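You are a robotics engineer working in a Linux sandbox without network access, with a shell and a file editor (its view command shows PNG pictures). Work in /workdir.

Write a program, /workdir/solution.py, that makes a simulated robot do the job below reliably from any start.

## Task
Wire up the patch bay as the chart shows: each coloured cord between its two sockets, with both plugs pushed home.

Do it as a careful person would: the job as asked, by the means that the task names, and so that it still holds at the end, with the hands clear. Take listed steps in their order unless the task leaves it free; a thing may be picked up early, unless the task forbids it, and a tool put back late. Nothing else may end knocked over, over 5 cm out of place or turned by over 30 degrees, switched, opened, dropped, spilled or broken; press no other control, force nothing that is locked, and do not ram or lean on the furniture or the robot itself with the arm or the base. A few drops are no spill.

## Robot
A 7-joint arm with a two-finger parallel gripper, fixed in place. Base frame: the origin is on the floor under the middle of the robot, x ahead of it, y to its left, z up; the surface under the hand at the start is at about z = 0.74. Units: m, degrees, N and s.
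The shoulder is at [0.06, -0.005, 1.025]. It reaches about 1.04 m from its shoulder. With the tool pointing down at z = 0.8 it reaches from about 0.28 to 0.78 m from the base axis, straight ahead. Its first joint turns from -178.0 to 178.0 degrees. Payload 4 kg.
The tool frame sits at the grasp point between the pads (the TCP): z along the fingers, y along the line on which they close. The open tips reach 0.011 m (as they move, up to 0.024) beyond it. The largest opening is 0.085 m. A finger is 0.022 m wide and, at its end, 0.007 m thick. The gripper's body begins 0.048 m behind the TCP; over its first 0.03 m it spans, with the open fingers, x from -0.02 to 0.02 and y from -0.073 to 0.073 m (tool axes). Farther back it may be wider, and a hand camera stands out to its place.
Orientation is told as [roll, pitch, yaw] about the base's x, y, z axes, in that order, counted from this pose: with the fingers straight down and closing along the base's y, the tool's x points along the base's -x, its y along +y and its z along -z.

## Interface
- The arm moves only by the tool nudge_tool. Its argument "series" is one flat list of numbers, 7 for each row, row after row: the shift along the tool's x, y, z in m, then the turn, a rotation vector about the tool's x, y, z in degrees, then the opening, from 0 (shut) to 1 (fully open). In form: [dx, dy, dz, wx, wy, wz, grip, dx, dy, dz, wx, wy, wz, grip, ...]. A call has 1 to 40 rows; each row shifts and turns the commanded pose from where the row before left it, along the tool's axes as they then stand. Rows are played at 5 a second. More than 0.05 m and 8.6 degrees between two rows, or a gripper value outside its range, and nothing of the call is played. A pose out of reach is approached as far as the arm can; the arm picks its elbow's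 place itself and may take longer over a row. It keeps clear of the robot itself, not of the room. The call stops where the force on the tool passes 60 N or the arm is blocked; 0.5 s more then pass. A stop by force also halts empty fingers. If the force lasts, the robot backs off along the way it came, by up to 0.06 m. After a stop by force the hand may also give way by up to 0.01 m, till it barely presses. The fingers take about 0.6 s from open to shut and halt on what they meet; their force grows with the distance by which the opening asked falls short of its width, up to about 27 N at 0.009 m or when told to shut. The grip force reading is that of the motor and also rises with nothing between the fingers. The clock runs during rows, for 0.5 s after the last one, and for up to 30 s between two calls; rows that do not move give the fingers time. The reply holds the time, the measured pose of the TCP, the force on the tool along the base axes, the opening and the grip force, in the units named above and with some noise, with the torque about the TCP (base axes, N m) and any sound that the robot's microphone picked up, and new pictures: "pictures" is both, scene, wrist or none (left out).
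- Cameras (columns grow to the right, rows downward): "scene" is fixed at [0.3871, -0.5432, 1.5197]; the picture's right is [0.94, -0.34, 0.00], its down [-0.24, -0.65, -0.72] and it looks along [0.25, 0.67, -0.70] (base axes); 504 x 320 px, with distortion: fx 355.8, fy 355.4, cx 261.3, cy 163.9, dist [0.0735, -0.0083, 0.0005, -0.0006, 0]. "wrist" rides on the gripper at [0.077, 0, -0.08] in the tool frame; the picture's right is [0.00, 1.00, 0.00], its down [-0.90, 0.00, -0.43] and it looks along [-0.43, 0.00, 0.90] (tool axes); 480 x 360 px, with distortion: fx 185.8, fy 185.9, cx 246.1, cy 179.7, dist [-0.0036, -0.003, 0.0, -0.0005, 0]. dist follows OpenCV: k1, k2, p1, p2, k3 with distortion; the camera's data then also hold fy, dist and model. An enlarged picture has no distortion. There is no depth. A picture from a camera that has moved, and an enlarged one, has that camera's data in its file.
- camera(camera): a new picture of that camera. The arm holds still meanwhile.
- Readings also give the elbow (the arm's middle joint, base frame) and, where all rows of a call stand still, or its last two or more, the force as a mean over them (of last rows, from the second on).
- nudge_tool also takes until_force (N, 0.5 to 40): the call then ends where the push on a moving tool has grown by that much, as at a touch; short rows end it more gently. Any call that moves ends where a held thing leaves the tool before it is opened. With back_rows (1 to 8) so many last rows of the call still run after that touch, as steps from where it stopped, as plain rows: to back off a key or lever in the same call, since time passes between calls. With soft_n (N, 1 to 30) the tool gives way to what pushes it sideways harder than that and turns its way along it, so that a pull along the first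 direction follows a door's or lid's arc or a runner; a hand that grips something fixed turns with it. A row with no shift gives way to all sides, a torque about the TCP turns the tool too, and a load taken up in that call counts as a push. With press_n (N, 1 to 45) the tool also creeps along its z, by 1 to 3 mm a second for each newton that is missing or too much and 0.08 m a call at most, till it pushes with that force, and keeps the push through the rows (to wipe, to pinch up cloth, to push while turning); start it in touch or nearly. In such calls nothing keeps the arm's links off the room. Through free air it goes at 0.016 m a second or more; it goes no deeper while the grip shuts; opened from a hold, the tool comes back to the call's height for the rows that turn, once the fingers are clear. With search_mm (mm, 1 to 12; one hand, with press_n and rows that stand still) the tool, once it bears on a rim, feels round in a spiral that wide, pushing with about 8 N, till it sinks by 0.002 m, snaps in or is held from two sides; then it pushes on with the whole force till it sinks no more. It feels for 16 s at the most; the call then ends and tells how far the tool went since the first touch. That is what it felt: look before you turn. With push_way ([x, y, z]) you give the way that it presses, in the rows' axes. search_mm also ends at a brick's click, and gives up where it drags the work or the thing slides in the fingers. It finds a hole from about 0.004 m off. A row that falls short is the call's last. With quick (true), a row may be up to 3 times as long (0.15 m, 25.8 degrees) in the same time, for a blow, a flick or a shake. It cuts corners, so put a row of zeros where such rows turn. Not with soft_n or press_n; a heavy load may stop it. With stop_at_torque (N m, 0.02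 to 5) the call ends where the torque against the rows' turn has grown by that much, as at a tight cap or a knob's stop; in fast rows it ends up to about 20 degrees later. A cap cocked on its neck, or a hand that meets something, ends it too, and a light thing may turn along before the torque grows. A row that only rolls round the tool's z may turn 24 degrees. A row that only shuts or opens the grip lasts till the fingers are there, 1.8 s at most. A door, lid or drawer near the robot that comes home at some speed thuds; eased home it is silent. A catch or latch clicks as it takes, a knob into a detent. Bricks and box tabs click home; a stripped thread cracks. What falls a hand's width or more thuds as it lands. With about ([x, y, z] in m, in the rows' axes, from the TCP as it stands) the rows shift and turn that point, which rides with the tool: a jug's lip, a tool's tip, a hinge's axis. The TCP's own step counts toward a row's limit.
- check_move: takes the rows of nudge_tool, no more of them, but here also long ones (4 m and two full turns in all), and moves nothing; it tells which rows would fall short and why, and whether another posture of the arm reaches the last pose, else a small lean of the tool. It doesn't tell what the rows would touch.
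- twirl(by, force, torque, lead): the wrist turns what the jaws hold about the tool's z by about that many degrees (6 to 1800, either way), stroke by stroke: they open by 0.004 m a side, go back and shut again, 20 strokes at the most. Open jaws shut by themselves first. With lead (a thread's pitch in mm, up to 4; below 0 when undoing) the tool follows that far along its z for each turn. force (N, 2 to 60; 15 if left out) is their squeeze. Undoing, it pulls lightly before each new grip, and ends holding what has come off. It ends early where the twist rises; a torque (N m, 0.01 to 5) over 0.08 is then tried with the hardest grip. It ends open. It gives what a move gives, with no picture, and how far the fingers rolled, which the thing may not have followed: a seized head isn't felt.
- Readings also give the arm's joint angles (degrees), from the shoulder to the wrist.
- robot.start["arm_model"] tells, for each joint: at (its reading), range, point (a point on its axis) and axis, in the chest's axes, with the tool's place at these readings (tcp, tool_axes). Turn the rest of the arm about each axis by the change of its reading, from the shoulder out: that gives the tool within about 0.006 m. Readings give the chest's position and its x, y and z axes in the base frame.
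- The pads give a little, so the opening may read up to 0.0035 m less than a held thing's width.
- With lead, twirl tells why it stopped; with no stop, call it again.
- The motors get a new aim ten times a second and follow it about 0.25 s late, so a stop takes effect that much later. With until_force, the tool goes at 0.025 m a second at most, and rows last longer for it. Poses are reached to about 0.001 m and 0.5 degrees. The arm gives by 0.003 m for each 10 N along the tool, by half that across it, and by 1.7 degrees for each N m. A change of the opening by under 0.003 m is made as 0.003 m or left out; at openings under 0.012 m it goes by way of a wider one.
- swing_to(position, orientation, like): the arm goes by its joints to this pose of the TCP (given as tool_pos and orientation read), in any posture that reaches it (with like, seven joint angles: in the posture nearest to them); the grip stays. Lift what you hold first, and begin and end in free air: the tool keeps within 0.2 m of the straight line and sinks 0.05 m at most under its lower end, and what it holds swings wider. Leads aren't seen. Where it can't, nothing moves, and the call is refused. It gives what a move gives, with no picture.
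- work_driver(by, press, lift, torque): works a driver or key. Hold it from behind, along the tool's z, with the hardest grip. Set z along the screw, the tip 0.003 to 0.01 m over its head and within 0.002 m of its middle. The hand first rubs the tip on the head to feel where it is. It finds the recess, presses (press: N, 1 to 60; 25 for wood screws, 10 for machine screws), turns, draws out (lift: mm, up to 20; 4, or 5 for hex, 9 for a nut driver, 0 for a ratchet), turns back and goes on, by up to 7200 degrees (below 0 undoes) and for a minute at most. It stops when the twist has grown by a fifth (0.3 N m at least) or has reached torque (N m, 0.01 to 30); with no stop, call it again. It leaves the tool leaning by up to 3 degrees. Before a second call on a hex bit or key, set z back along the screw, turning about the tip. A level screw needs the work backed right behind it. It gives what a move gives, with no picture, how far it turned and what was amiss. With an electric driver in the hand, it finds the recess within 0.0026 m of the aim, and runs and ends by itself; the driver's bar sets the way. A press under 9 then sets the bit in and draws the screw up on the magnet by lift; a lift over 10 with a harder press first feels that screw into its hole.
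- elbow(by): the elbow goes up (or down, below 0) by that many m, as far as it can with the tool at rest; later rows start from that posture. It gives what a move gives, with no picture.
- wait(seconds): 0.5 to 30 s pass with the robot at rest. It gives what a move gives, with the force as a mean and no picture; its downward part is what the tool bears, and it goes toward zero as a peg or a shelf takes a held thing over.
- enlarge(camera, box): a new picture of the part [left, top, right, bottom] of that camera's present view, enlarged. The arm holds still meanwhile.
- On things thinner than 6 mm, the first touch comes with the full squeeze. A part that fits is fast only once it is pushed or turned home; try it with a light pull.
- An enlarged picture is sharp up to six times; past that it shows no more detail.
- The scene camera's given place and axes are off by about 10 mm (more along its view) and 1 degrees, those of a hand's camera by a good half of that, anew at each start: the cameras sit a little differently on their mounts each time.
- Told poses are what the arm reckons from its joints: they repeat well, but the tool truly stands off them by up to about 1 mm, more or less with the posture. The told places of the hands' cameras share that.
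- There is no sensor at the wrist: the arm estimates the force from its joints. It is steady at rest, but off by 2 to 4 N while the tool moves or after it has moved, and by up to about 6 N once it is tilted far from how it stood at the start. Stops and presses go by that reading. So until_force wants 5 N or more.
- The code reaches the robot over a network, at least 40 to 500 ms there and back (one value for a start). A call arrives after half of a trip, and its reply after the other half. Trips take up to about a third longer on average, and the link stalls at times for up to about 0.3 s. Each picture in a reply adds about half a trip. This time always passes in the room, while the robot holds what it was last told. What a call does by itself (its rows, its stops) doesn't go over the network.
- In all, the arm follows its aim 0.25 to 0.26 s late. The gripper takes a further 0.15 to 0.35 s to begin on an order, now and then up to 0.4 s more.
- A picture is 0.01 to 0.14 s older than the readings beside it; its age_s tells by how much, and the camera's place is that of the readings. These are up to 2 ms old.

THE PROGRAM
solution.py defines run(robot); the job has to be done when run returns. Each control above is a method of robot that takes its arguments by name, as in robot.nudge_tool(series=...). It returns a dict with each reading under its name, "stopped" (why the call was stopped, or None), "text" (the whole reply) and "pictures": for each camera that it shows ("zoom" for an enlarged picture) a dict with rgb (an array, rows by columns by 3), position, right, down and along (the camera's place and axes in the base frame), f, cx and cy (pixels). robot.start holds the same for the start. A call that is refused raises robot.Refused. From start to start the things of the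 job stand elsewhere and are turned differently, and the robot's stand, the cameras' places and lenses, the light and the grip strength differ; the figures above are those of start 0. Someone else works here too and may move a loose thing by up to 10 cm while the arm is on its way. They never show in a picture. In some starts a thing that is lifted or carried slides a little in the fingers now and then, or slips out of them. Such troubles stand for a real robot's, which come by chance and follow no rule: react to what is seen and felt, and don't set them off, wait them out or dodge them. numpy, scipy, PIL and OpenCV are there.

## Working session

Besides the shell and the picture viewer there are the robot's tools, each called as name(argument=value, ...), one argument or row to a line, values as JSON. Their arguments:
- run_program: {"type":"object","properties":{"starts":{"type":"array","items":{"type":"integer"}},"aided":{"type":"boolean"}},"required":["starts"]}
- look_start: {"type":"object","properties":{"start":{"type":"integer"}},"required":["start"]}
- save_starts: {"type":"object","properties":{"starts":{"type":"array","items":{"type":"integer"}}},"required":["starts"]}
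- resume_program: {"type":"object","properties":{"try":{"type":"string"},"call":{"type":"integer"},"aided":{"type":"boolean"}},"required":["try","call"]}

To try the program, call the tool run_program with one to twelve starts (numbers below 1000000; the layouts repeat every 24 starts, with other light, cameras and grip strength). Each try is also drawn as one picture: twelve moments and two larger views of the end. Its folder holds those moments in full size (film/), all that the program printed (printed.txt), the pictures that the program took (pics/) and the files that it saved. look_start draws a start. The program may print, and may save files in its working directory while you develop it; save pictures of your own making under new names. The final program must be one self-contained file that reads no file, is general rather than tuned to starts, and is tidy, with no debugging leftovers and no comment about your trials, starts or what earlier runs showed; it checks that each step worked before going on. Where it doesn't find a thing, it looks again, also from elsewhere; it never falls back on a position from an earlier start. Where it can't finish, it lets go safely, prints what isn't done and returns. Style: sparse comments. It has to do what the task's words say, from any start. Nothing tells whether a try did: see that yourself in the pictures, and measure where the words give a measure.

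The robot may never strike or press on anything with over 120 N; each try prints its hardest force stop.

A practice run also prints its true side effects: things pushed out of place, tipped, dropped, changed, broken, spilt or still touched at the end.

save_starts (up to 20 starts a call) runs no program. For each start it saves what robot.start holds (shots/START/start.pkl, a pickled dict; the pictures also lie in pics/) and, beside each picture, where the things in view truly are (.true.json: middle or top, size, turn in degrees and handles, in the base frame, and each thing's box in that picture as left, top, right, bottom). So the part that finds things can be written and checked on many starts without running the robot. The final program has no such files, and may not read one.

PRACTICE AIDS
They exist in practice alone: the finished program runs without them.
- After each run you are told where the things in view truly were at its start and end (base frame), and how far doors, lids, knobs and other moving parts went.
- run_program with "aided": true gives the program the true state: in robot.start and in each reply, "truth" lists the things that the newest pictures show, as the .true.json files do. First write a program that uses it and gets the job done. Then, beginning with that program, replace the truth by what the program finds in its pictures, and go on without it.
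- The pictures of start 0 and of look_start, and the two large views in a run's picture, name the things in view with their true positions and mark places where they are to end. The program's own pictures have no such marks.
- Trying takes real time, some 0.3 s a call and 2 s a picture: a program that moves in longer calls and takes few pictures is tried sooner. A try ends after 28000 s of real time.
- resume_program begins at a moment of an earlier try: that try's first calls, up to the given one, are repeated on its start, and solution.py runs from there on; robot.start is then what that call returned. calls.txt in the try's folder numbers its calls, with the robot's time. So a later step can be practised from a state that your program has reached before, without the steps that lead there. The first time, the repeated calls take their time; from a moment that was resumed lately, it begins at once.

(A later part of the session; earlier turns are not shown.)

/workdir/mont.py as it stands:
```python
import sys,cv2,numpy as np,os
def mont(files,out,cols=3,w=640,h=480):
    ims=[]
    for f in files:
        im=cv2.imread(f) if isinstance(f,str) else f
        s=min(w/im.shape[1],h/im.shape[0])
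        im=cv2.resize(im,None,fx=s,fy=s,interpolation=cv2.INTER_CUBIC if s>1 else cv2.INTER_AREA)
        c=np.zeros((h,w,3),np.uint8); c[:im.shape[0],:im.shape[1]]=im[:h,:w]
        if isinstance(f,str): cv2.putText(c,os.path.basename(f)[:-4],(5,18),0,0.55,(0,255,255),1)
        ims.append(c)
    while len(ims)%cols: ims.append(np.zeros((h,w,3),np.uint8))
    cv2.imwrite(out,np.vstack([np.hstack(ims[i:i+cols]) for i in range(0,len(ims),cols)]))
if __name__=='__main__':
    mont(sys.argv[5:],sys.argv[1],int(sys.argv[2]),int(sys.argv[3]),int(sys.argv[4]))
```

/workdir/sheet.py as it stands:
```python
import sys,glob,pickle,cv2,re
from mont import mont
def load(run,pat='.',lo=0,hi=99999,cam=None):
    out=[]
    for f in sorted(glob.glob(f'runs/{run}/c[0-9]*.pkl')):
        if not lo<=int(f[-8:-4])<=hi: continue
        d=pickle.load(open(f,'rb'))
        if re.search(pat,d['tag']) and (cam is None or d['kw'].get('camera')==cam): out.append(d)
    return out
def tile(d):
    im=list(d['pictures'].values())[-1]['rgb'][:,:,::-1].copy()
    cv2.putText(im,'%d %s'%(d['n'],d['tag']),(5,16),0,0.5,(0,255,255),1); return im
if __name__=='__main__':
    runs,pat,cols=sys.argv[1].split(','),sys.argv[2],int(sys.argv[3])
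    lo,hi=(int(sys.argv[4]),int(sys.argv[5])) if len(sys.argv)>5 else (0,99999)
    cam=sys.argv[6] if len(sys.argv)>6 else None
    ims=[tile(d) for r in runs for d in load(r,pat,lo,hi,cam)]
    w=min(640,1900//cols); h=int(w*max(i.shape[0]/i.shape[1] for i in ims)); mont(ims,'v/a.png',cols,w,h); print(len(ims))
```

```bash
cd /workdir; cat runs/033_start25/log.txt | cut -c1-175
```

```text
  #1 camera picture 
  #2 camera picture 
pushed [ -1.1   2.  -10.8] 45 
  #3 enlarge picture pushed green
measured 0.00 [-11.7   1.4  12.5] 78.3
  in hand: believed [-3.6  0.  25.9] 58 true [-10.    0.4  13.4] 59 tip err [  0.8   1.1 -14. ] z 0.796
  #4 nu t=890 p=[607, 268, 816] o=[-1, -32, 137] F=[0, -2, 3] w=0.0211 q=[17, 66, 14, 46, 142, -90, 134] real 13/18 
  #5 nu t=893 p=[595, 275, 862] o=[1, 0, 136] F=[-1, -1, 1] w=0.0211 q=[40, 51, 28, 65, 158, -70, 122] real 12/30 
  #6 nu t=894 p=[595, 275, 861] o=[1, 0, 136] F=[-1, -1, 1] w=0.0211 q=[40, 51, 28, 65, 158, -70, 122] real 1/32 
  #7 nu t=894 p=[596, 278, 863] o=[0, 0, 136] F=[-1, 0, 1] w=0.0211 q=[40, 51, 28, 66, 157, -69, 123] real 2/34 
  #8 nu t=896 p=[596, 278, 864] o=[0, 0, 136] F=[-2, 0, 1] w=0.0090 q=[40, 51, 28, 66, 157, -69, 123] real 5/39 
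  #9 nu t=898 p=[597, 279, 847] o=[0, 0, 136] F=[-1, -1, 3] w=0.0090 q=[40, 52, 27, 67, 157, -67, 123] real 9/48 stopped in row 7: TOUCH
SHOULDER touch [0.2 0.6 3.6] 0.009 True
  #10 nu t=900 p=[596, 278, 846] o=[-1, 0, 136] F=[-2, -2, 26] w=0.0090 q=[40, 51, 27, 68, 157, -65, 124] real 10/59 
  #11 nu t=902 p=[596, 278, 846] o=[-1, 0, 136] F=[-2, -2, 26] w=0.0090 q=[40, 51, 27, 68, 157, -65, 124] real 10/69 
  #12 nu t=905 p=[597, 278, 846] o=[-1, 0, 136] F=[-4, -3, 37] w=0.0090 q=[40, 51, 27, 69, 157, -64, 124] real 11/79 
  #13 nu t=907 p=[596, 277, 843] o=[-2, 0, 136] F=[-4, -2, 47] w=0.0097 q=[40, 51, 27, 70, 156, -63, 124] real 11/90 heard: snap
  #14 nu t=909 p=[597, 278, 843] o=[0, 0, 136] F=[-1, -1, 6] w=0.0090 q=[40, 52, 27, 68, 157, -66, 123] real 7/97 
SHOULDER pushed [-0.2 -0.1 -0.4] 0.009 snap 45
  #15 enlarge picture shoulder
  #16 nu t=910 p=[596, 278, 851] o=[0, 0, 136] F=[-2, -2, -1] w=0.0086 q=[40, 51, 27, 67, 157, -67, 123] real 3/101 
  #17 nu t=911 p=[596, 278, 851] o=[0, 0, 136] F=[-2, -2, -1] w=0.0086 q=[40, 51, 27, 67, 157, -67, 123] real 3/105 
  #18 nu t=912 p=[597, 279, 845] o=[0, 0, 136] F=[-2, -1, 2] w=0.0090 q=[40, 52, 27, 67, 157, -67, 122] real 5/110 stopped in row 4: TOUCH
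SHOULDER again [0.1 0.7 1.5] 0.009 True
  #19 nu t=914 p=[597, 279, 845] o=[0, 0, 136] F=[-1, 0, 0] w=0.0207 q=[40, 52, 27, 67, 157, -67, 123] real 4/114 
  #20 nu t=915 p=[597, 279, 845] o=[0, 0, 136] F=[-1, 0, 1] w=0.0207 q=[40, 52, 27, 67, 157, -67, 123] real 4/118 
  #21 nu t=916 p=[596, 278, 863] o=[0, 0, 136] F=[0, -1, 0] w=0.0207 q=[40, 51, 28, 66, 158, -69, 122] real 5/123 
  #22 nu t=918 p=[596, 278, 829] o=[0, 0, 136] F=[0, 1, 2] w=0.0203 q=[40, 53, 27, 68, 157, -65, 123] real 7/129 
  #23 nu t=919 p=[597, 278, 829] o=[0, 0, 136] F=[1, 2, 2] w=0.0133 q=[40, 53, 27, 68, 156, -64, 124] real 4/134 
  #24 nu t=920 p=[597, 278, 829] o=[0, 0, 136] F=[2, 3, -2] w=0.0133 q=[40, 53, 27, 68, 156, -64, 124] real 3/137 
  #25 nu t=921 p=[597, 278, 831] o=[0, 0, 136] F=[2, 3, -3] w=0.0133 q=[40, 52, 27, 68, 156, -64, 124] real 3/140 
  #26 nu t=922 p=[597, 278, 831] o=[0, 0, 136] F=[3, 3, -6] w=0.0133 q=[40, 52, 27, 68, 156, -64, 124] real 3/143 
  #27 nu t=922 p=[597, 278, 831] o=[0, 0, 136] F=[4, 4, -8] w=0.0133 q=[40, 52, 27, 68, 156, -64, 124] real 3/147 
  #28 nu t=923 p=[597, 278, 831] o=[0, 0, 136] F=[6, 4, -12] w=0.0133 q=[40, 52, 27, 68, 156, -64, 124] real 3/150 
  #29 nu t=924 p=[596, 278, 831] o=[0, 0, 136] F=[5, 4, -14] w=0.0133 q=[40, 52, 27, 68, 156, -64, 124] real 3/153 
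COMB eased 2.0 0.0133
  #30 nu t=926 p=[596, 278, 831] o=[0, 0, 136] F=[0, 0, 1] w=0.0211 q=[40, 52, 27, 68, 156, -64, 124] real 6/159 
  #31 nu t=927 p=[596, 278, 831] o=[0, 0, 136] F=[0, 0, 1] w=0.0211 q=[40, 52, 27, 68, 156, -64, 124] real 3/162 
  #32 nu t=929 p=[582, 291, 837] o=[0, 0, 136] F=[-3, 0, 2] w=0.0211 q=[42, 52, 27, 69, 157, -65, 122] real 8/171 stopped in row 8: TOUCH
  #33 nu t=930 p=[582, 292, 837] o=[0, 0, 136] F=[-3, 0, 2] w=0.0211 q=[42, 52, 27, 69, 157, -65, 122] real 4/175 stopped in row 2: TOUCH
COMB down [-14.5  13.4  -6.1]
  #34 nu t=931 p=[582, 292, 839] o=[0, 0, 136] F=[-3, -1, 0] w=0.0207 q=[42, 52, 27, 69, 157, -65, 122] real 3/178 
  #35 nu t=933 p=[612, 265, 839] o=[0, 0, 136] F=[-4, 0, 1] w=0.0211 q=[38, 53, 27, 65, 157, -67, 124] real 9/186 
COMB along [ 15.1 -13.4  -4.5]
  #36 enlarge picture comb
  #37 nu t=936 p=[613, 264, 815] o=[0, 0, 136] F=[-1, 0, 3] w=0.0211 q=[38, 55, 26, 66, 156, -64, 125] real 8/195 stopped in row 8: TOUCH
  #38 nu t=937 p=[612, 264, 814] o=[0, 0, 136] F=[-2, 0, 4] w=0.0211 q=[38, 55, 26, 67, 156, -64, 125] real 5/200 stopped in row 2: TOUCH
COMB down [ 15.6 -14.4 -29. ]
  #39 nu t=938 p=[612, 262, 815] o=[0, 0, 136] F=[-1, 0, 2] w=0.0211 q=[38, 55, 26, 67, 156, -64, 125] real 3/203 
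  #40 nu t=940 p=[584, 288, 816] o=[0, 0, 135] F=[-1, -3, 1] w=0.0211 q=[42, 53, 27, 71, 156, -62, 122] real 11/214 stopped in row 9: TOUCH
  #41 nu t=941 p=[584, 288, 816] o=[0, 0, 135] F=[3, -8, 1] w=0.0211 q=[42, 53, 27, 70, 156, -62, 122] real 4/219 
COMB along [-12.3  10.2 -27.1]
  #42 enlarge picture comb
  #43 nu t=943 p=[593, 283, 816] o=[0, 0, 136] F=[-3, -1, 1] w=0.0211 q=[40, 54, 26, 69, 156, -63, 124] real 6/226 
  #44 nu t=946 p=[597, 278, 864] o=[0, 0, 136] F=[0, -2, -1] w=0.0211 q=[40, 51, 27, 65, 157, -69, 122] real 10/235 
  #45 enlarge picture combed
  #46 nu t=947 p=[597, 278, 863] o=[0, 0, 135] F=[-1, -2, 0] w=0.0211 q=[40, 51, 27, 65, 157, -69, 122] real 4/240 
  #47 nu t=948 p=[596, 278, 863] o=[0, 0, 136] F=[0, -2, 0] w=0.0211 q=[40, 51, 27, 66, 158, -68, 123] real 3/243 
  #48 nu t=949 p=[596, 278, 863] o=[0, 0, 136] F=[0, -1, 0] w=0.0101 q=[40, 50, 27, 66, 158, -68, 123] real 3/246 
  #49 nu t=950 p=[598, 278, 862] o=[0, 0, 136] F=[-1, -1, 4] w=0.0097 q=[40, 50, 27, 66, 158, -68, 123] real 5/251 stopped in row 4: TOUCH
SHOULDER touch [ 1.3  0.1 18.1] 0.0097 True
  #50 nu t=952 p=[596, 277, 847] o=[-1, 0, 136] F=[-1, -1, 25] w=0.0090 q=[40, 51, 27, 69, 157, -64, 124] real 9/260 
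  #51 nu t=955 p=[596, 277, 847] o=[-1, 0, 136] F=[-1, -1, 27] w=0.0090 q=[40, 51, 27, 69, 157, -64, 124] real 9/270 
  #52 nu t=957 p=[596, 277, 846] o=[-2, 0, 136] F=[-2, 0, 36] w=0.0090 q=[40, 50, 27, 70, 157, -63, 124] real 10/280 
  #53 nu t=960 p=[596, 277, 844] o=[-2, 1, 136] F=[-1, -1, 44] w=0.0090 q=[40, 50, 27, 71, 157, -62, 124] real 9/289 
  #54 nu t=961 p=[596, 277, 844] o=[0, 0, 136] F=[3, 1, 5] w=0.0086 q=[40, 51, 27, 68, 157, -65, 123] real 7/296 
SHOULDER pushed [-0.5 -0.8  0.5] 0.0086  45
  #55 enlarge picture shoulder
  #56 nu t=963 p=[596, 277, 844] o=[-1, 0, 136] F=[-1, 0, 2] w=0.0207 q=[40, 51, 27, 68, 157, -65, 123] real 5/302 
  #57 nu t=964 p=[596, 277, 844] o=[-1, 0, 136] F=[-2, 0, 2] w=0.0207 q=[40, 51, 27, 68, 157, -65, 123] real 1/302 
  #58 nu t=966 p=[594, 278, 860] o=[0, 0, 76] F=[-1, -1, 0] w=0.0207 q=[46, 53, 41, 66, 147, -72, 69] real 7/309 
  #59 nu t=968 p=[595, 278, 842] o=[0, 0, 76] F=[0, -2, 4] w=0.0207 q=[46, 55, 40, 67, 146, -70, 70] real 6/315 stopped in row 7: TOUCH
  #60 nu t=970 p=[596, 278, 837] o=[0, 0, 76] F=[-1, -1, 6] w=0.0211 q=[45, 55, 40, 68, 146, -69, 70] real 5/320 stopped in row 3: TOUCH
  #61 nu t=971 p=[596, 278, 838] o=[0, 0, 76] F=[-2, -1, 6] w=0.0140 q=[46, 54, 40, 68, 146, -68, 70] real 5/325 
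  #62 nu t=972 p=[596, 278, 838] o=[0, 0, 76] F=[-2, -1, 4] w=0.0140 q=[46, 54, 40, 68, 146, -68, 70] real 3/328 
  #63 nu t=973 p=[596, 278, 838] o=[0, 0, 76] F=[-2, 0, 1] w=0.0140 q=[46, 54, 40, 68, 146, -68, 70] real 3/331 
  #64 nu t=974 p=[596, 278, 839] o=[0, 0, 76] F=[-2, 0, -2] w=0.0140 q=[46, 54, 40, 68, 146, -69, 70] real 3/334 
  #65 nu t=974 p=[596, 277, 840] o=[0, 0, 76] F=[0, 0, -7] w=0.0140 q=[46, 54, 40, 68, 146, -68, 70] real 3/337 
COMB eased 2.6 0.014
  #66 nu t=977 p=[596, 278, 841] o=[0, 0, 76] F=[-1, -2, 2] w=0.0203 q=[46, 54, 40, 68, 146, -69, 70] real 8/346 
  #67 nu t=978 p=[596, 278, 841] o=[0, 0, 76] F=[-1, -2, 2] w=0.0203 q=[46, 54, 40, 68, 146, -69, 70] real 3/349 
  #68 nu t=980 p=[603, 297, 837] o=[0, 0, 76] F=[-2, -4, 3] w=0.0207 q=[46, 57, 40, 63, 146, -71, 67] real 9/358 stopped in row 9: TOUCH
  #69 nu t=982 p=[603, 297, 836] o=[0, 0, 76] F=[-1, -2, 4] w=0.0207 q=[46, 57, 40, 63, 146, -71, 67] real 5/363 stopped in row 4: TOUCH
COMB down [ 6.2 19.  -7.5]
  #70 nu t=982 p=[603, 297, 836] o=[0, 0, 76] F=[0, -2, 3] w=0.0207 q=[46, 57, 40, 63, 146, -71, 67] real 3/366 
  #71 nu t=985 p=[593, 267, 837] o=[0, 0, 76] F=[1, 1, 2] w=0.0203 q=[45, 54, 40, 70, 146, -67, 71] real 9/375 stopped in row 9: TOUCH
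  #72 nu t=986 p=[592, 259, 838] o=[0, 0, 76] F=[2, 5, -1] w=0.0203 q=[45, 53, 40, 72, 146, -67, 72] real 5/380 
COMB along [ -4.5 -19.1  -5.8]
  #73 enlarge picture comb
  #74 nu t=988 p=[593, 256, 827] o=[0, 0, 76] F=[0, 1, 4] w=0.0203 q=[45, 54, 39, 72, 146, -66, 72] real 8/388 stopped in row 7: TOUCH
  #75 nu t=990 p=[593, 257, 818] o=[0, 0, 76] F=[-1, 0, 5] w=0.0207 q=[44, 54, 39, 73, 146, -64, 73] real 7/396 stopped in row 5: TOUCH
  #76 nu t=991 p=[591, 257, 817] o=[0, 0, 76] F=[0, 2, 5] w=0.0207 q=[45, 54, 39, 73, 146, -64, 72] real 6/402 stopped in row 3: TOUCH
COMB down [ -5.8 -21.4 -26.5]
  #77 nu t=992 p=[590, 257, 819] o=[0, 0, 76] F=[0, 2, 4] w=0.0203 q=[45, 54, 39, 73, 146, -64, 72] real 4/406 
  #78 nu t=995 p=[599, 298, 816] o=[0, 0, 76] F=[-3, -3, 1] w=0.0207 q=[46, 58, 39, 65, 146, -68, 67] real 11/417 
COMB along [  2.6  19.8 -27. ]
  #79 enlarge picture comb
  #80 nu t=996 p=[594, 278, 816] o=[0, 0, 76] F=[-2, 1, 1] w=0.0203 q=[46, 56, 39, 69, 146, -66, 70] real 7/424 
  #81 nu t=999 p=[594, 277, 861] o=[0, 0, 76] F=[-2, -1, 1] w=0.0203 q=[46, 53, 40, 67, 147, -71, 68] real 8/432 
  #82 enlarge picture combed
  #83 nu t=1000 p=[594, 277, 861] o=[0, 0, 76] F=[-2, -1, 1] w=0.0203 q=[46, 53, 40, 67, 147, -71, 68] real 1/434 
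  #84 nu t=1001 p=[598, 279, 864] o=[0, 0, 76] F=[-2, 0, 0] w=0.0203 q=[45, 53, 40, 66, 147, -72, 69] real 2/435 
  #85 nu t=1002 p=[597, 279, 864] o=[0, 0, 76] F=[-2, -1, 0] w=0.0094 q=[45, 53, 40, 66, 147, -72, 69] real 3/439 
  #86 nu t=1004 p=[597, 279, 847] o=[0, 0, 76] F=[-2, 0, 4] w=0.0094 q=[45, 54, 39, 67, 147, -70, 69] real 7/446 stopped in row 6: TOUCH
SHOULDER touch [-0.2  0.8  3.7] 0.0094 True
  #87 nu t=1006 p=[596, 279, 846] o=[0, -1, 76] F=[-5, -1, 26] w=0.0097 q=[45, 53, 39, 68, 146, -68, 70] real 10/456 
  #88 nu t=1009 p=[597, 279, 846] o=[0, -1, 76] F=[-5, -1, 26] w=0.0097 q=[45, 53, 39, 68, 146, -68, 70] real 10/466 
  #89 nu t=1011 p=[596, 279, 845] o=[-1, -1, 76] F=[-5, -1, 37] w=0.0097 q=[45, 53, 39, 69, 146, -67, 70] real 10/476 
  #90 nu t=1013 p=[596, 278, 845] o=[-1, -2, 76] F=[-6, -2, 47] w=0.0094 q=[45, 53, 39, 70, 146, -67, 71] real 11/488 
  #91 nu t=1015 p=[596, 279, 846] o=[0, 0, 76] F=[-3, -1, 6] w=0.0094 q=[45, 54, 39, 67, 147, -69, 69] real 8/495 
SHOULDER pushed [-0.7  0.5  2. ] 0.0094  45
  #92 enlarge picture shoulder
  #93 nu t=1017 p=[596, 279, 846] o=[0, 0, 76] F=[-1, -1, 2] w=0.0207 q=[45, 54, 39, 67, 147, -69, 69] real 6/502 
  #94 nu t=1018 p=[596, 279, 846] o=[0, 0, 76] F=[-1, -1, 2] w=0.0207 q=[45, 54, 39, 67, 147, -69, 69] real 1/503 
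  #95 nu t=1020 p=[598, 278, 860] o=[0, 0, 136] F=[-3, 0, -2] w=0.0211 q=[40, 51, 28, 65, 157, -69, 123] real 8/510 
  #96 nu t=1022 p=[597, 278, 827] o=[0, 0, 136] F=[-3, 0, 3] w=0.0211 q=[40, 53, 27, 68, 156, -65, 124] real 8/518 
  #97 nu t=1024 p=[598, 277, 827] o=[0, 0, 136] F=[-2, -1, 3] w=0.0137 q=[40, 53, 27, 68, 156, -65, 124] real 7/525 
  #98 nu t=1025 p=[598, 277, 827] o=[0, 0, 136] F=[0, -1, 0] w=0.0137 q=[40, 53, 27, 68, 156, -65, 124] real 4/529 
  #99 nu t=1025 p=[598, 277, 828] o=[0, 0, 136] F=[1, 0, -4] w=0.0137 q=[40, 53, 27, 68, 156, -64, 124] real 3/532 
  #100 nu t=1026 p=[598, 277, 828] o=[0, 0, 136] F=[2, 0, -6] w=0.0137 q=[40, 53, 27, 68, 156, -64, 124] real 4/536 
  #101 nu t=1027 p=[598, 277, 828] o=[0, 0, 136] F=[2, 1, -9] w=0.0137 q=[40, 53, 27, 68, 156, -65, 124] real 4/540 
  #102 nu t=1028 p=[598, 277, 828] o=[0, 0, 136] F=[2, 0, -10] w=0.0137 q=[40, 53, 27, 67, 156, -65, 124] real 4/544 
  #103 nu t=1029 p=[598, 277, 828] o=[0, 0, 136] F=[3, 1, -13] w=0.0137 q=[40, 53, 27, 67, 156, -65, 124] real 4/547 
  #104 nu t=1029 p=[596, 278, 829] o=[0, 0, 136] F=[2, 1, -15] w=0.0133 q=[40, 53, 27, 68, 156, -65, 123] real 4/551 
  #105 nu t=1030 p=[596, 278, 830] o=[0, 0, 136] F=[1, 2, -16] w=0.0133 q=[40, 53, 27, 67, 156, -65, 124] real 4/555 
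COMB eased 2.8 0.0133
  #106 nu t=1032 p=[596, 278, 830] o=[0, 0, 136] F=[-3, 1, 1] w=0.0211 q=[40, 53, 27, 67, 156, -66, 123] real 8/563 
  #107 nu t=1033 p=[596, 278, 830] o=[0, 0, 136] F=[-3, 1, 1] w=0.0211 q=[40, 53, 27, 67, 156, -66, 123] real 3/567 
  #108 nu t=1036 p=[584, 292, 837] o=[-1, 0, 136] F=[-2, -1, 1] w=0.0211 q=[42, 51, 27, 70, 156, -64, 122] real 8/575 stopped in row 9: TOUCH
  #109 nu t=1037 p=[584, 292, 837] o=[0, 0, 136] F=[-2, -1, 1] w=0.0211 q=[42, 51, 28, 70, 156, -64, 122] real 4/579 stopped in row 3: TOUCH
COMB down [-13.3  14.3  -6.4]
  #110 nu t=1038 p=[583, 292, 839] o=[0, 0, 136] F=[-2, -1, 0] w=0.0211 q=[42, 51, 28, 70, 156, -64, 122] real 3/581 
  #111 nu t=1040 p=[611, 264, 839] o=[0, 0, 136] F=[-4, 2, 2] w=0.0211 q=[38, 53, 27, 65, 156, -67, 125] real 8/589 
COMB along [ 14.6 -14.   -4.5]
  #112 enlarge picture comb
  #113 nu t=1043 p=[613, 263, 816] o=[0, 0, 136] F=[-1, 0, 4] w=0.0211 q=[38, 55, 27, 66, 156, -64, 125] real 10/600 stopped in row 8: TOUCH
  #114 nu t=1044 p=[613, 263, 815] o=[0, 0, 136] F=[-1, -1, 5] w=0.0211 q=[38, 55, 27, 67, 156, -64, 125] real 5/605 stopped in row 2: TOUCH
COMB down [ 16.  -15.1 -28.2]
  #115 nu t=1045 p=[612, 262, 816] o=[0, 0, 136] F=[-1, -1, 4] w=0.0211 q=[38, 54, 27, 67, 156, -64, 125] real 3/608 
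  #116 nu t=1047 p=[582, 289, 815] o=[0, 0, 136] F=[0, -6, 2] w=0.0211 q=[42, 53, 27, 70, 156, -62, 122] real 10/618 
COMB along [-15.   11.  -28.2]
  #117 enlarge picture comb
  #118 nu t=1049 p=[596, 278, 816] o=[0, 0, 136] F=[-3, 0, 1] w=0.0211 q=[40, 54, 27, 69, 156, -63, 124] real 7/626 
  #119 nu t=1052 p=[596, 278, 862] o=[0, 0, 136] F=[-2, -1, 0] w=0.0211 q=[40, 51, 28, 66, 157, -69, 123] real 9/635 
  #120 enlarge picture combed
  #121 nu t=1053 p=[596, 278, 862] o=[0, 0, 136] F=[-2, -1, 0] w=0.0211 q=[40, 51, 28, 66, 157, -69, 123] real 4/640 
  #122 nu t=1054 p=[597, 278, 863] o=[0, 0, 136] F=[-3, -1, 0] w=0.0211 q=[40, 51, 28, 65, 157, -69, 123] real 3/642 
  #123 nu t=1055 p=[597, 278, 864] o=[0, 0, 136] F=[-2, -3, 1] w=0.0090 q=[40, 51, 28, 65, 157, -69, 123] real 5/647 
  #124 nu t=1057 p=[596, 278, 849] o=[0, 0, 136] F=[-2, -1, 3] w=0.0090 q=[40, 52, 27, 66, 157, -67, 123] real 7/654 stopped in row 7: TOUCH
SHOULDER touch [-0.4 -0.1  5.6] 0.009 True
  #125 nu t=1059 p=[597, 278, 846] o=[-1, 0, 136] F=[-4, -2, 27] w=0.0090 q=[40, 51, 27, 68, 157, -65, 124] real 10/665 
  #126 nu t=1062 p=[597, 278, 846] o=[-1, 0, 136] F=[-4, -2, 27] w=0.0090 q=[40, 51, 27, 68, 157, -65, 124] real 10/675 
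  #127 nu t=1064 p=[597, 277, 845] o=[-1, 0, 136] F=[-5, -4, 37] w=0.0094 q=[40, 51, 27, 68, 156, -65, 124] real 9/684 
  #128 nu t=1066 p=[596, 277, 843] o=[-1, 0, 136] F=[-7, -3, 48] w=0.0094 q=[40, 51, 27, 69, 156, -64, 124] real 10/694 
< truncated lines 156-189 >
... 52, 45, 80, 141, -64, 54] real 4/854 
  #159 nu t=1116 p=[543, 278, 831] o=[0, 0, 56] F=[-1, 5, -6] w=0.0144 q=[53, 52, 45, 80, 142, -64, 54] real 4/858 
  #160 nu t=1117 p=[543, 278, 831] o=[0, 0, 56] F=[0, 6, -10] w=0.0140 q=[53, 52, 45, 80, 142, -64, 54] real 5/863 
  #161 nu t=1118 p=[542, 278, 832] o=[0, 0, 56] F=[0, 6, -12] w=0.0140 q=[54, 52, 45, 80, 142, -64, 54] real 5/868 
  #162 nu t=1119 p=[541, 278, 832] o=[0, 0, 56] F=[0, 4, -14] w=0.0140 q=[54, 52, 45, 80, 142, -65, 54] real 5/872 
  #163 nu t=1120 p=[541, 278, 834] o=[0, 1, 56] F=[-1, 4, -14] w=0.0140 q=[54, 52, 46, 80, 142, -65, 54] real 4/876 
COMB eased 2.4 0.014
  #164 nu t=1121 p=[541, 277, 834] o=[0, 0, 56] F=[-1, -1, 3] w=0.0207 q=[53, 52, 45, 80, 142, -65, 54] real 7/883 
  #165 nu t=1122 p=[541, 278, 834] o=[0, 0, 56] F=[-1, -1, 3] w=0.0207 q=[53, 52, 45, 80, 142, -65, 54] real 4/887 
  #166 nu t=1125 p=[561, 294, 820] o=[-1, 0, 56] F=[-1, -1, 4] w=0.0207 q=[53, 55, 45, 76, 141, -64, 52] real 11/898 
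COMB down [ 16.4  17.  -23.6]
  #167 nu t=1126 p=[561, 295, 821] o=[-1, 0, 56] F=[-1, -2, 2] w=0.0207 q=[53, 55, 45, 76, 141, -65, 52] real 4/902 
  #168 nu t=1128 p=[550, 284, 821] o=[0, 0, 56] F=[-1, 2, 2] w=0.0207 q=[53, 53, 44, 79, 141, -63, 54] real 9/910 stopped in row 6: TOUCH
  #169 nu t=1129 p=[547, 282, 821] o=[0, 0, 56] F=[-1, 1, 1] w=0.0207 q=[53, 52, 44, 80, 141, -63, 54] real 7/917 stopped in row 4: TOUCH
COMB along [  2.6   4.6 -22.2]
  #170 enlarge picture comb
  #171 nu t=1130 p=[546, 281, 822] o=[0, 0, 56] F=[0, 0, 2] w=0.0207 q=[53, 52, 44, 80, 141, -62, 54] real 6/924 stopped in row 3: TOUCH
  #172 nu t=1132 p=[546, 280, 822] o=[0, -1, 56] F=[1, 1, 2] w=0.0207 q=[53, 52, 44, 81, 141, -62, 54] real 6/930 stopped in row 3: TOUCH
COMB down [  1.3   2.7 -21.9]
  #173 nu t=1133 p=[546, 280, 823] o=[0, 0, 56] F=[1, 1, 0] w=0.0207 q=[53, 52, 44, 80, 142, -63, 54] real 4/934 
  #174 nu t=1134 p=[556, 294, 822] o=[0, 1, 56] F=[-3, -2, 1] w=0.0207 q=[52, 54, 44, 75, 142, -66, 51] real 6/941 
COMB along [ 11.6  16.5 -21.1]
  #175 enlarge picture comb
  #176 nu t=1136 p=[547, 281, 823] o=[0, 1, 56] F=[1, 1, 1] w=0.0207 q=[53, 53, 44, 79, 142, -64, 53] real 8/950 stopped in row 5: TOUCH
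  #177 nu t=1137 p=[546, 279, 823] o=[0, 0, 56] F=[3, 5, 0] w=0.0207 q=[53, 52, 44, 81, 142, -62, 54] real 4/954 
  #178 nu t=1138 p=[543, 279, 827] o=[0, 0, 56] F=[0, 3, -3] w=0.0207 q=[53, 52, 44, 80, 142, -63, 53] real 8/961 stopped in row 1: TOUCH
  #179 nu t=1140 p=[542, 278, 828] o=[0, 0, 56] F=[0, 2, -3] w=0.0207 q=[53, 51, 44, 81, 142, -63, 53] real 7/968 stopped in row 1: TOUCH
  #180 enlarge picture combed
  #181 nu t=1141 p=[542, 278, 828] o=[0, 0, 56] F=[-2, 2, -2] w=0.0211 q=[53, 52, 44, 81, 142, -63, 53] real 4/973 
  #182 nu t=1142 p=[546, 274, 865] o=[0, 0, 56] F=[-2, -1, 0] w=0.0207 q=[53, 49, 46, 79, 144, -67, 53] real 4/977 heard: pop
  #183 nu t=1143 p=[546, 275, 865] o=[0, 0, 56] F=[-2, -2, 2] w=0.0097 q=[53, 48, 46, 79, 144, -67, 53] real 2/979 
  #184 nu t=1145 p=[547, 276, 838] o=[0, 0, 56] F=[-2, -1, 2] w=0.0097 q=[53, 51, 44, 80, 143, -64, 54] real 3/981 
SHOULDER touch [ 2.  -1.7 -5.7] 0.0097 False
  #185 nu t=1146 p=[546, 275, 832] o=[0, 0, 56] F=[-2, -1, 2] w=0.0097 q=[53, 51, 44, 81, 143, -63, 54] real 6/987 
SHOULDER pushed [  1.5  -2.4 -11.9] 0.0097  35
  #186 enlarge picture shoulder
  #187 nu t=1147 p=[545, 278, 854] o=[0, 0, 56] F=[-2, -1, 1] w=0.0097 q=[53, 50, 45, 79, 144, -66, 52] real 3/991 
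  #188 nu t=1148 p=[545, 278, 854] o=[0, 0, 56] F=[-2, 0, 1] w=0.0097 q=[53, 50, 45, 79, 144, -66, 52] real 1/992 
  #189 nu t=1150 p=[545, 278, 835] o=[0, 0, 56] F=[-2, -1, 1] w=0.0097 q=[52, 51, 44, 80, 143, -64, 53] real 1/993 
SHOULDER again [ 0.3  0.2 -8.2] 0.0097 False
  #190 nu t=1151 p=[545, 278, 835] o=[0, 0, 56] F=[-2, 0, 2] w=0.0207 q=[52, 51, 44, 80, 143, -64, 53] real 2/996 
  #191 nu t=1152 p=[545, 278, 835] o=[0, 0, 56] F=[-2, 0, 2] w=0.0207 q=[52, 51, 44, 80, 143, -64, 53] real 1/996 
  #192 nu t=1155 p=[545, 278, 881] o=[0, 0, 56] F=[-1, 0, 0] w=0.0207 q=[53, 48, 45, 77, 146, -70, 51] real 4/1000 
  #193 nu t=1159 p=[545, 277, 981] o=[0, 0, 56] F=[-2, -1, 0] w=0.0207 q=[52, 42, 48, 67, 150, -83, 47] real 3/1003 
  #194 nu t=1163 p=[579, 342, 1008] o=[0, 0, -180] F=[-3, 0, 1] w=0.0203 q=[42, 48, 26, 42, 162, -93, 155] real 2/1005 
  #195 nu t=1170 p=[597, 355, 863] o=[0, 0, -180] F=[-3, 0, 2] w=0.0203 q=[43, 56, 25, 53, 159, -74, 157] real 6/1011 
  #196 nu t=1171 p=[596, 354, 863] o=[0, 0, -180] F=[-2, 0, 2] w=0.0203 q=[43, 56, 25, 54, 159, -74, 157] real 1/1012 
  #197 nu t=1171 p=[596, 354, 864] o=[0, 0, -180] F=[-4, 0, 2] w=0.0207 q=[43, 55, 24, 54, 159, -74, 158] real 1/1013 
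  #198 nu t=1172 p=[596, 354, 864] o=[0, 0, -180] F=[-3, 0, 2] w=0.0094 q=[43, 55, 24, 54, 159, -74, 158] real 2/1015 
  #199 nu t=1174 p=[596, 354, 836] o=[0, 0, -180] F=[-3, 0, 3] w=0.0094 q=[43, 57, 24, 56, 158, -70, 158] real 5/1020 
SHOULDER touch [ 0.1 -0.  -7.8] 0.0094 False
  #200 nu t=1176 p=[595, 353, 831] o=[0, 0, -180] F=[-3, 0, 2] w=0.0094 q=[43, 57, 24, 57, 158, -70, 159] real 5/1025 
SHOULDER pushed [ -0.7  -1.  -12.6] 0.0094  35
  #201 enlarge picture shoulder
  #202 nu t=1177 p=[596, 355, 854] o=[0, 0, -180] F=[-1, 0, 1] w=0.0094 q=[43, 56, 25, 54, 159, -73, 157] real 2/1028 
  #203 nu t=1178 p=[596, 355, 854] o=[0, 0, -180] F=[-1, 0, 2] w=0.0094 q=[43, 56, 24, 54, 159, -73, 157] real 1/1029 
  #204 nu t=1180 p=[596, 354, 836] o=[0, 0, -180] F=[-2, -2, 2] w=0.0094 q=[43, 57, 24, 56, 159, -71, 158] real 4/1033 
SHOULDER again [ 0.5  0.1 -7.8] 0.0094 False
  #205 nu t=1181 p=[596, 354, 836] o=[0, 0, -180] F=[-2, -1, 3] w=0.0211 q=[43, 57, 24, 56, 159, -71, 158] real 1/1035 
  #206 nu t=1182 p=[596, 354, 836] o=[0, 0, -180] F=[-2, -1, 2] w=0.0211 q=[43, 57, 24, 56, 159, -71, 158] real 1/1035 
  #207 nu t=1184 p=[597, 354, 881] o=[0, 0, -180] F=[-2, -1, 1] w=0.0211 q=[43, 55, 25, 52, 160, -77, 157] real 2/1037 
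  #208 nu t=1189 p=[589, 349, 980] o=[0, 0, -180] F=[-2, 1, 1] w=0.0211 q=[42, 50, 26, 43, 161, -90, 155] real 3/1040 
  #209 nu t=1191 p=[596, 315, 1009] o=[0, 0, 144] F=[0, 0, 1] w=0.0211 q=[41, 48, 33, 43, 156, -94, 125] real 1/1041 
  #210 nu t=1198 p=[596, 316, 864] o=[0, 0, 144] F=[-1, -1, 2] w=0.0211 q=[44, 54, 31, 60, 154, -72, 129] real 6/1047 
  #211 nu t=1198 p=[596, 316, 864] o=[0, 0, 144] F=[-1, -1, 2] w=0.0211 q=[44, 54, 31, 60, 154, -72, 129] real 4/1051 
  #212 nu t=1199 p=[596, 316, 864] o=[0, 0, 144] F=[-1, -1, 2] w=0.0211 q=[44, 54, 31, 60, 154, -72, 129] real 3/1054 
  #213 nu t=1200 p=[596, 316, 863] o=[0, 0, 144] F=[-2, -2, 2] w=0.0090 q=[44, 54, 31, 60, 154, -72, 129] real 5/1059 
  #214 nu t=1202 p=[597, 316, 852] o=[0, 0, 144] F=[-1, 0, 3] w=0.0090 q=[44, 54, 31, 61, 154, -71, 129] real 7/1066 stopped in row 5: TOUCH
SHOULDER touch [0.7 0.  9. ] 0.009 True
  #215 nu t=1204 p=[597, 316, 852] o=[-1, 0, 144] F=[-2, -2, 27] w=0.0090 q=[44, 54, 31, 62, 154, -70, 130] real 10/1076 
  #216 nu t=1207 p=[597, 316, 852] o=[-1, 0, 144] F=[-2, -2, 27] w=0.0090 q=[44, 54, 31, 62, 154, -70, 130] real 9/1085 
  #217 nu t=1209 p=[596, 314, 852] o=[-1, 0, 144] F=[-3, -4, 36] w=0.0097 q=[44, 54, 30, 63, 154, -69, 130] real 9/1094 
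  #218 nu t=1212 p=[592, 306, 842] o=[-1, 0, 145] F=[-14, -15, 48] w=0.0207 q=[43, 53, 30, 65, 153, -67, 132] real 9/1103 
  #219 nu t=1213 p=[597, 313, 836] o=[0, 0, 145] F=[1, 1, 2] w=0.0097 q=[44, 55, 30, 64, 154, -67, 130] real 5/1108 stops so far: 1, the hardest at 60 N | stopped in row 4: th
SHOULDER pushed [ 0.2 -2.8 -7.9] 0.0097  45
  #220 enlarge picture shoulder
  #221 nu t=1214 p=[595, 315, 851] o=[0, 0, 145] F=[0, 2, 0] w=0.0090 q=[44, 54, 30, 62, 154, -70, 129] real 3/1111 stops so far: 1, the hardest at 60 N
  #222 nu t=1215 p=[596, 315, 851] o=[0, 0, 144] F=[-1, 2, 2] w=0.0090 q=[44, 54, 30, 62, 154, -70, 129] real 4/1115 stops so far: 1, the hardest at 60 N
  #223 nu t=1216 p=[597, 314, 852] o=[0, 0, 144] F=[0, 1, 2] w=0.0090 q=[44, 54, 31, 62, 154, -70, 129] real 5/1121 stops so far: 1, the hardest at 60 N | stopped in row 3: TO
SHOULDER again [ 0.2 -2.   8.1] 0.009 True
  #224 nu t=1217 p=[596, 315, 850] o=[0, 0, 144] F=[2, 2, 0] w=0.0215 q=[44, 54, 31, 61, 154, -71, 129] real 5/1126 stops so far: 1, the hardest at 60 N
  #225 nu t=1218 p=[596, 315, 850] o=[0, 0, 144] F=[2, 2, 0] w=0.0215 q=[44, 54, 31, 61, 154, -71, 129] real 4/1130 stops so far: 1, the hardest at 60 N
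  #226 nu t=1220 p=[596, 316, 865] o=[0, 0, 144] F=[0, 1, 1] w=0.0207 q=[44, 53, 31, 61, 154, -72, 129] real 5/1134 stops so far: 1, the hardest at 60 N
  #227 nu t=1221 p=[596, 315, 852] o=[0, 0, 144] F=[-1, -2, 3] w=0.0211 q=[44, 54, 31, 62, 154, -70, 129] real 6/1141 stops so far: 1, the hardest at 60 N | stopped in row 5: 
  #228 nu t=1222 p=[596, 315, 852] o=[0, 0, 144] F=[-1, -2, 2] w=0.0211 q=[44, 54, 30, 61, 154, -71, 129] real 4/1145 stops so far: 1, the hardest at 60 N | stopped in row 3: 
  #229 nu t=1224 p=[593, 311, 852] o=[1, 0, 144] F=[-9, -11, 6] w=0.0031 q=[43, 54, 31, 61, 154, -72, 129] real 5/1150 stops so far: 1, the hardest at 60 N
COMB eased 0.0 0.0031
  #230 nu t=1226 p=[592, 310, 852] o=[1, 0, 144] F=[0, -2, 1] w=0.0207 q=[43, 54, 31, 61, 154, -72, 129] real 7/1157 stops so far: 1, the hardest at 60 N
  #231 nu t=1227 p=[592, 310, 852] o=[1, 0, 144] F=[0, -2, 1] w=0.0207 q=[43, 54, 31, 61, 154, -72, 129] real 1/1158 stops so far: 1, the hardest at 60 N
  #232 nu t=1228 p=[592, 319, 852] o=[0, 0, 144] F=[-2, -4, 2] w=0.0211 q=[44, 54, 31, 63, 154, -69, 129] real 5/1162 stops so far: 1, the hardest at 60 N | stopped in row 4: 
  #233 nu t=1230 p=[582, 326, 852] o=[0, 0, 144] F=[-1, -2, 2] w=0.0211 q=[46, 53, 31, 63, 154, -70, 128] real 9/1172 stops so far: 1, the hardest at 60 N | stopped in row 5: 
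  #234 nu t=1231 p=[580, 327, 852] o=[0, 0, 144] F=[0, -3, 2] w=0.0211 q=[46, 53, 31, 64, 154, -69, 128] real 6/1178 stops so far: 1, the hardest at 60 N | stopped in row 4: T
COMB down [-16.9  11.2   8.6]
  #235 nu t=1232 p=[579, 328, 853] o=[0, 0, 144] F=[0, -4, 1] w=0.0211 q=[46, 53, 31, 64, 154, -70, 128] real 4/1181 stops so far: 1, the hardest at 60 N
  #236 nu t=1234 p=[592, 320, 853] o=[0, 0, 144] F=[0, -4, 0] w=0.0211 q=[44, 54, 30, 61, 154, -71, 129] real 8/1190 stops so far: 1, the hardest at 60 N | stopped in row 6: T
  #237 nu t=1236 p=[614, 304, 855] o=[0, 0, 145] F=[-1, -1, 1] w=0.0207 q=[42, 55, 30, 59, 154, -72, 130] real 5/1195 stops so far: 1, the hardest at 60 N
COMB along [ 17.6 -11.6  11.4]
  #238 enlarge picture comb
  #239 nu t=1239 p=[614, 304, 814] o=[0, 0, 144] F=[0, -1, 3] w=0.0207 q=[42, 58, 30, 61, 153, -67, 131] real 8/1203 stops so far: 1, the hardest at 60 N | stopped in row 11: 
  #240 nu t=1240 p=[614, 304, 814] o=[0, 0, 144] F=[-2, -1, 3] w=0.0207 q=[41, 58, 29, 60, 153, -68, 131] real 5/1208 stops so far: 1, the hardest at 60 N | stopped in row 2: 
COMB down [ 17.9 -12.  -29. ]
  #241 nu t=1241 p=[614, 304, 816] o=[0, 0, 144] F=[-1, -1, 2] w=0.0207 q=[41, 58, 29, 60, 153, -68, 131] real 3/1211 stops so far: 1, the hardest at 60 N
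  #242 nu t=1243 p=[601, 313, 817] o=[0, 0, 144] F=[2, -1, 0] w=0.0207 q=[43, 56, 30, 63, 153, -66, 130] real 8/1219 stops so far: 1, the hardest at 60 N | stopped in row 6: T
  #243 nu t=1244 p=[601, 312, 817] o=[0, 0, 144] F=[1, -1, 0] w=0.0207 q=[43, 57, 30, 62, 153, -67, 130] real 6/1224 stops so far: 1, the hardest at 60 N | stopped in row 3: T
COMB along [  4.3  -3.6 -26.8]
  #244 enlarge picture comb
  #245 nu t=1245 p=[601, 313, 816] o=[0, 0, 144] F=[5, -4, 1] w=0.0207 q=[43, 56, 30, 63, 153, -66, 130] real 5/1231 stops so far: 1, the hardest at 60 N
  #246 nu t=1247 p=[599, 312, 827] o=[0, 0, 145] F=[0, -1, 3] w=0.0207 q=[43, 56, 30, 63, 154, -67, 130] real 8/1239 stops so far: 1, the hardest at 60 N | stopped in row 1: T
  #247 nu t=1249 p=[596, 315, 864] o=[0, 0, 145] F=[0, -2, 0] w=0.0207 q=[43, 53, 30, 60, 155, -72, 129] real 7/1247 stops so far: 1, the hardest at 60 N
  #248 enlarge picture combed
  #249 nu t=1250 p=[596, 315, 864] o=[0, 0, 145] F=[0, -2, 0] w=0.0207 q=[43, 53, 30, 60, 155, -72, 129] real 1/1248 stops so far: 1, the hardest at 60 N
  #250 nu t=1251 p=[597, 316, 863] o=[0, 0, 144] F=[0, -2, 1] w=0.0207 q=[43, 54, 30, 60, 155, -72, 128] real 2/1250 stops so far: 1, the hardest at 60 N
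  #251 nu t=1252 p=[597, 316, 863] o=[0, 0, 144] F=[-1, -2, 1] w=0.0101 q=[43, 54, 30, 60, 155, -72, 128] real 1/1251 stops so far: 1, the hardest at 60 N
  #252 nu t=1254 p=[597, 316, 852] o=[0, 0, 144] F=[0, -1, 3] w=0.0101 q=[43, 54, 30, 61, 154, -71, 128] real 5/1256 stops so far: 1, the hardest at 60 N | stopped in row 5: T
SHOULDER touch [0.8 0.3 9. ] 0.0101 True
  #253 nu t=1256 p=[596, 315, 852] o=[-1, 0, 144] F=[-1, -3, 26] w=0.0105 q=[44, 54, 30, 62, 154, -69, 129] real 11/1267 stops so far: 1, the hardest at 60 N
  #254 nu t=1259 p=[596, 315, 852] o=[-1, 0, 144] F=[-1, -3, 26] w=0.0105 q=[44, 54, 30, 62, 154, -69, 129] real 10/1277 stops so far: 1, the hardest at 60 N
  #255 nu t=1261 p=[594, 312, 851] o=[0, 0, 144] F=[-8, -8, 38] w=0.0125 q=[43, 54, 30, 63, 154, -69, 129] real 9/1286 stops so far: 1, the hardest at 60 N
  #256 nu t=1263 p=[591, 306, 842] o=[-1, 0, 144] F=[-15, -16, 50] w=0.0207 q=[43, 53, 29, 66, 154, -67, 131] real 8/1295 stops so far: 1, the hardest at 60 N
  #257 nu t=1265 p=[595, 315, 837] o=[0, 0, 144] F=[0, 2, 4] w=0.0105 q=[43, 55, 30, 63, 154, -68, 129] real 5/1299 stops so far: 1, the hardest at 60 N | stopped in row 4: th
SHOULDER pushed [-1.7 -1.  -6.3] 0.0105  45
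  #258 enlarge picture shoulder
  #259 nu t=1266 p=[597, 315, 851] o=[0, 0, 144] F=[-1, 1, 3] w=0.0097 q=[43, 54, 30, 62, 154, -70, 129] real 3/1303 stops so far: 1, the hardest at 60 N
  #260 nu t=1267 p=[597, 315, 851] o=[0, 0, 144] F=[0, 1, 5] w=0.0097 q=[43, 54, 30, 62, 154, -70, 129] real 2/1305 stops so far: 1, the hardest at 60 N
  #261 nu t=1268 p=[597, 316, 852] o=[0, 0, 145] F=[0, 1, 5] w=0.0097 q=[43, 54, 30, 61, 154, -71, 129] real 4/1309 stops so far: 1, the hardest at 60 N | stopped in row 3: TO
SHOULDER again [ 0.6 -0.6  8.6] 0.0097 True
  #262 nu t=1269 p=[596, 315, 852] o=[0, 0, 145] F=[-1, 1, 4] w=0.0211 q=[43, 54, 30, 61, 154, -71, 129] real 4/1313 stops so far: 1, the hardest at 60 N
  #263 nu t=1270 p=[596, 315, 852] o=[0, 0, 144] F=[-1, 1, 4] w=0.0211 q=[43, 54, 30, 61, 154, -70, 129] real 3/1316 stops so far: 1, the hardest at 60 N
  #264 nu t=1272 p=[595, 308, 852] o=[0, 1, 108] F=[-2, -4, 2] w=0.0215 q=[46, 55, 38, 62, 149, -73, 96] real 7/1323 stops so far: 1, the hardest at 60 N | stopped in row 7: T
  #265 nu t=1274 p=[594, 306, 853] o=[1, 1, 100] F=[-2, -4, 0] w=0.0215 q=[47, 56, 40, 62, 148, -73, 88] real 5/1329 stops so far: 1, the hardest at 60 N | stopped in row 4: T
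  #266 nu t=1276 p=[595, 309, 900] o=[0, 1, 100] F=[-2, 0, 0] w=0.0215 q=[47, 53, 40, 58, 149, -79, 87] real 6/1334 stops so far: 1, the hardest at 60 N
  #267 nu t=1280 p=[594, 308, 982] o=[0, 1, 100] F=[-1, 1, -1] w=0.0215 q=[45, 50, 41, 48, 151, -91, 84] real 3/1337 stops so far: 1, the hardest at 60 N
```

```bash
cd /workdir; python3 sheet.py 033_start25 '.' 5 0 900
```

```text
26
```

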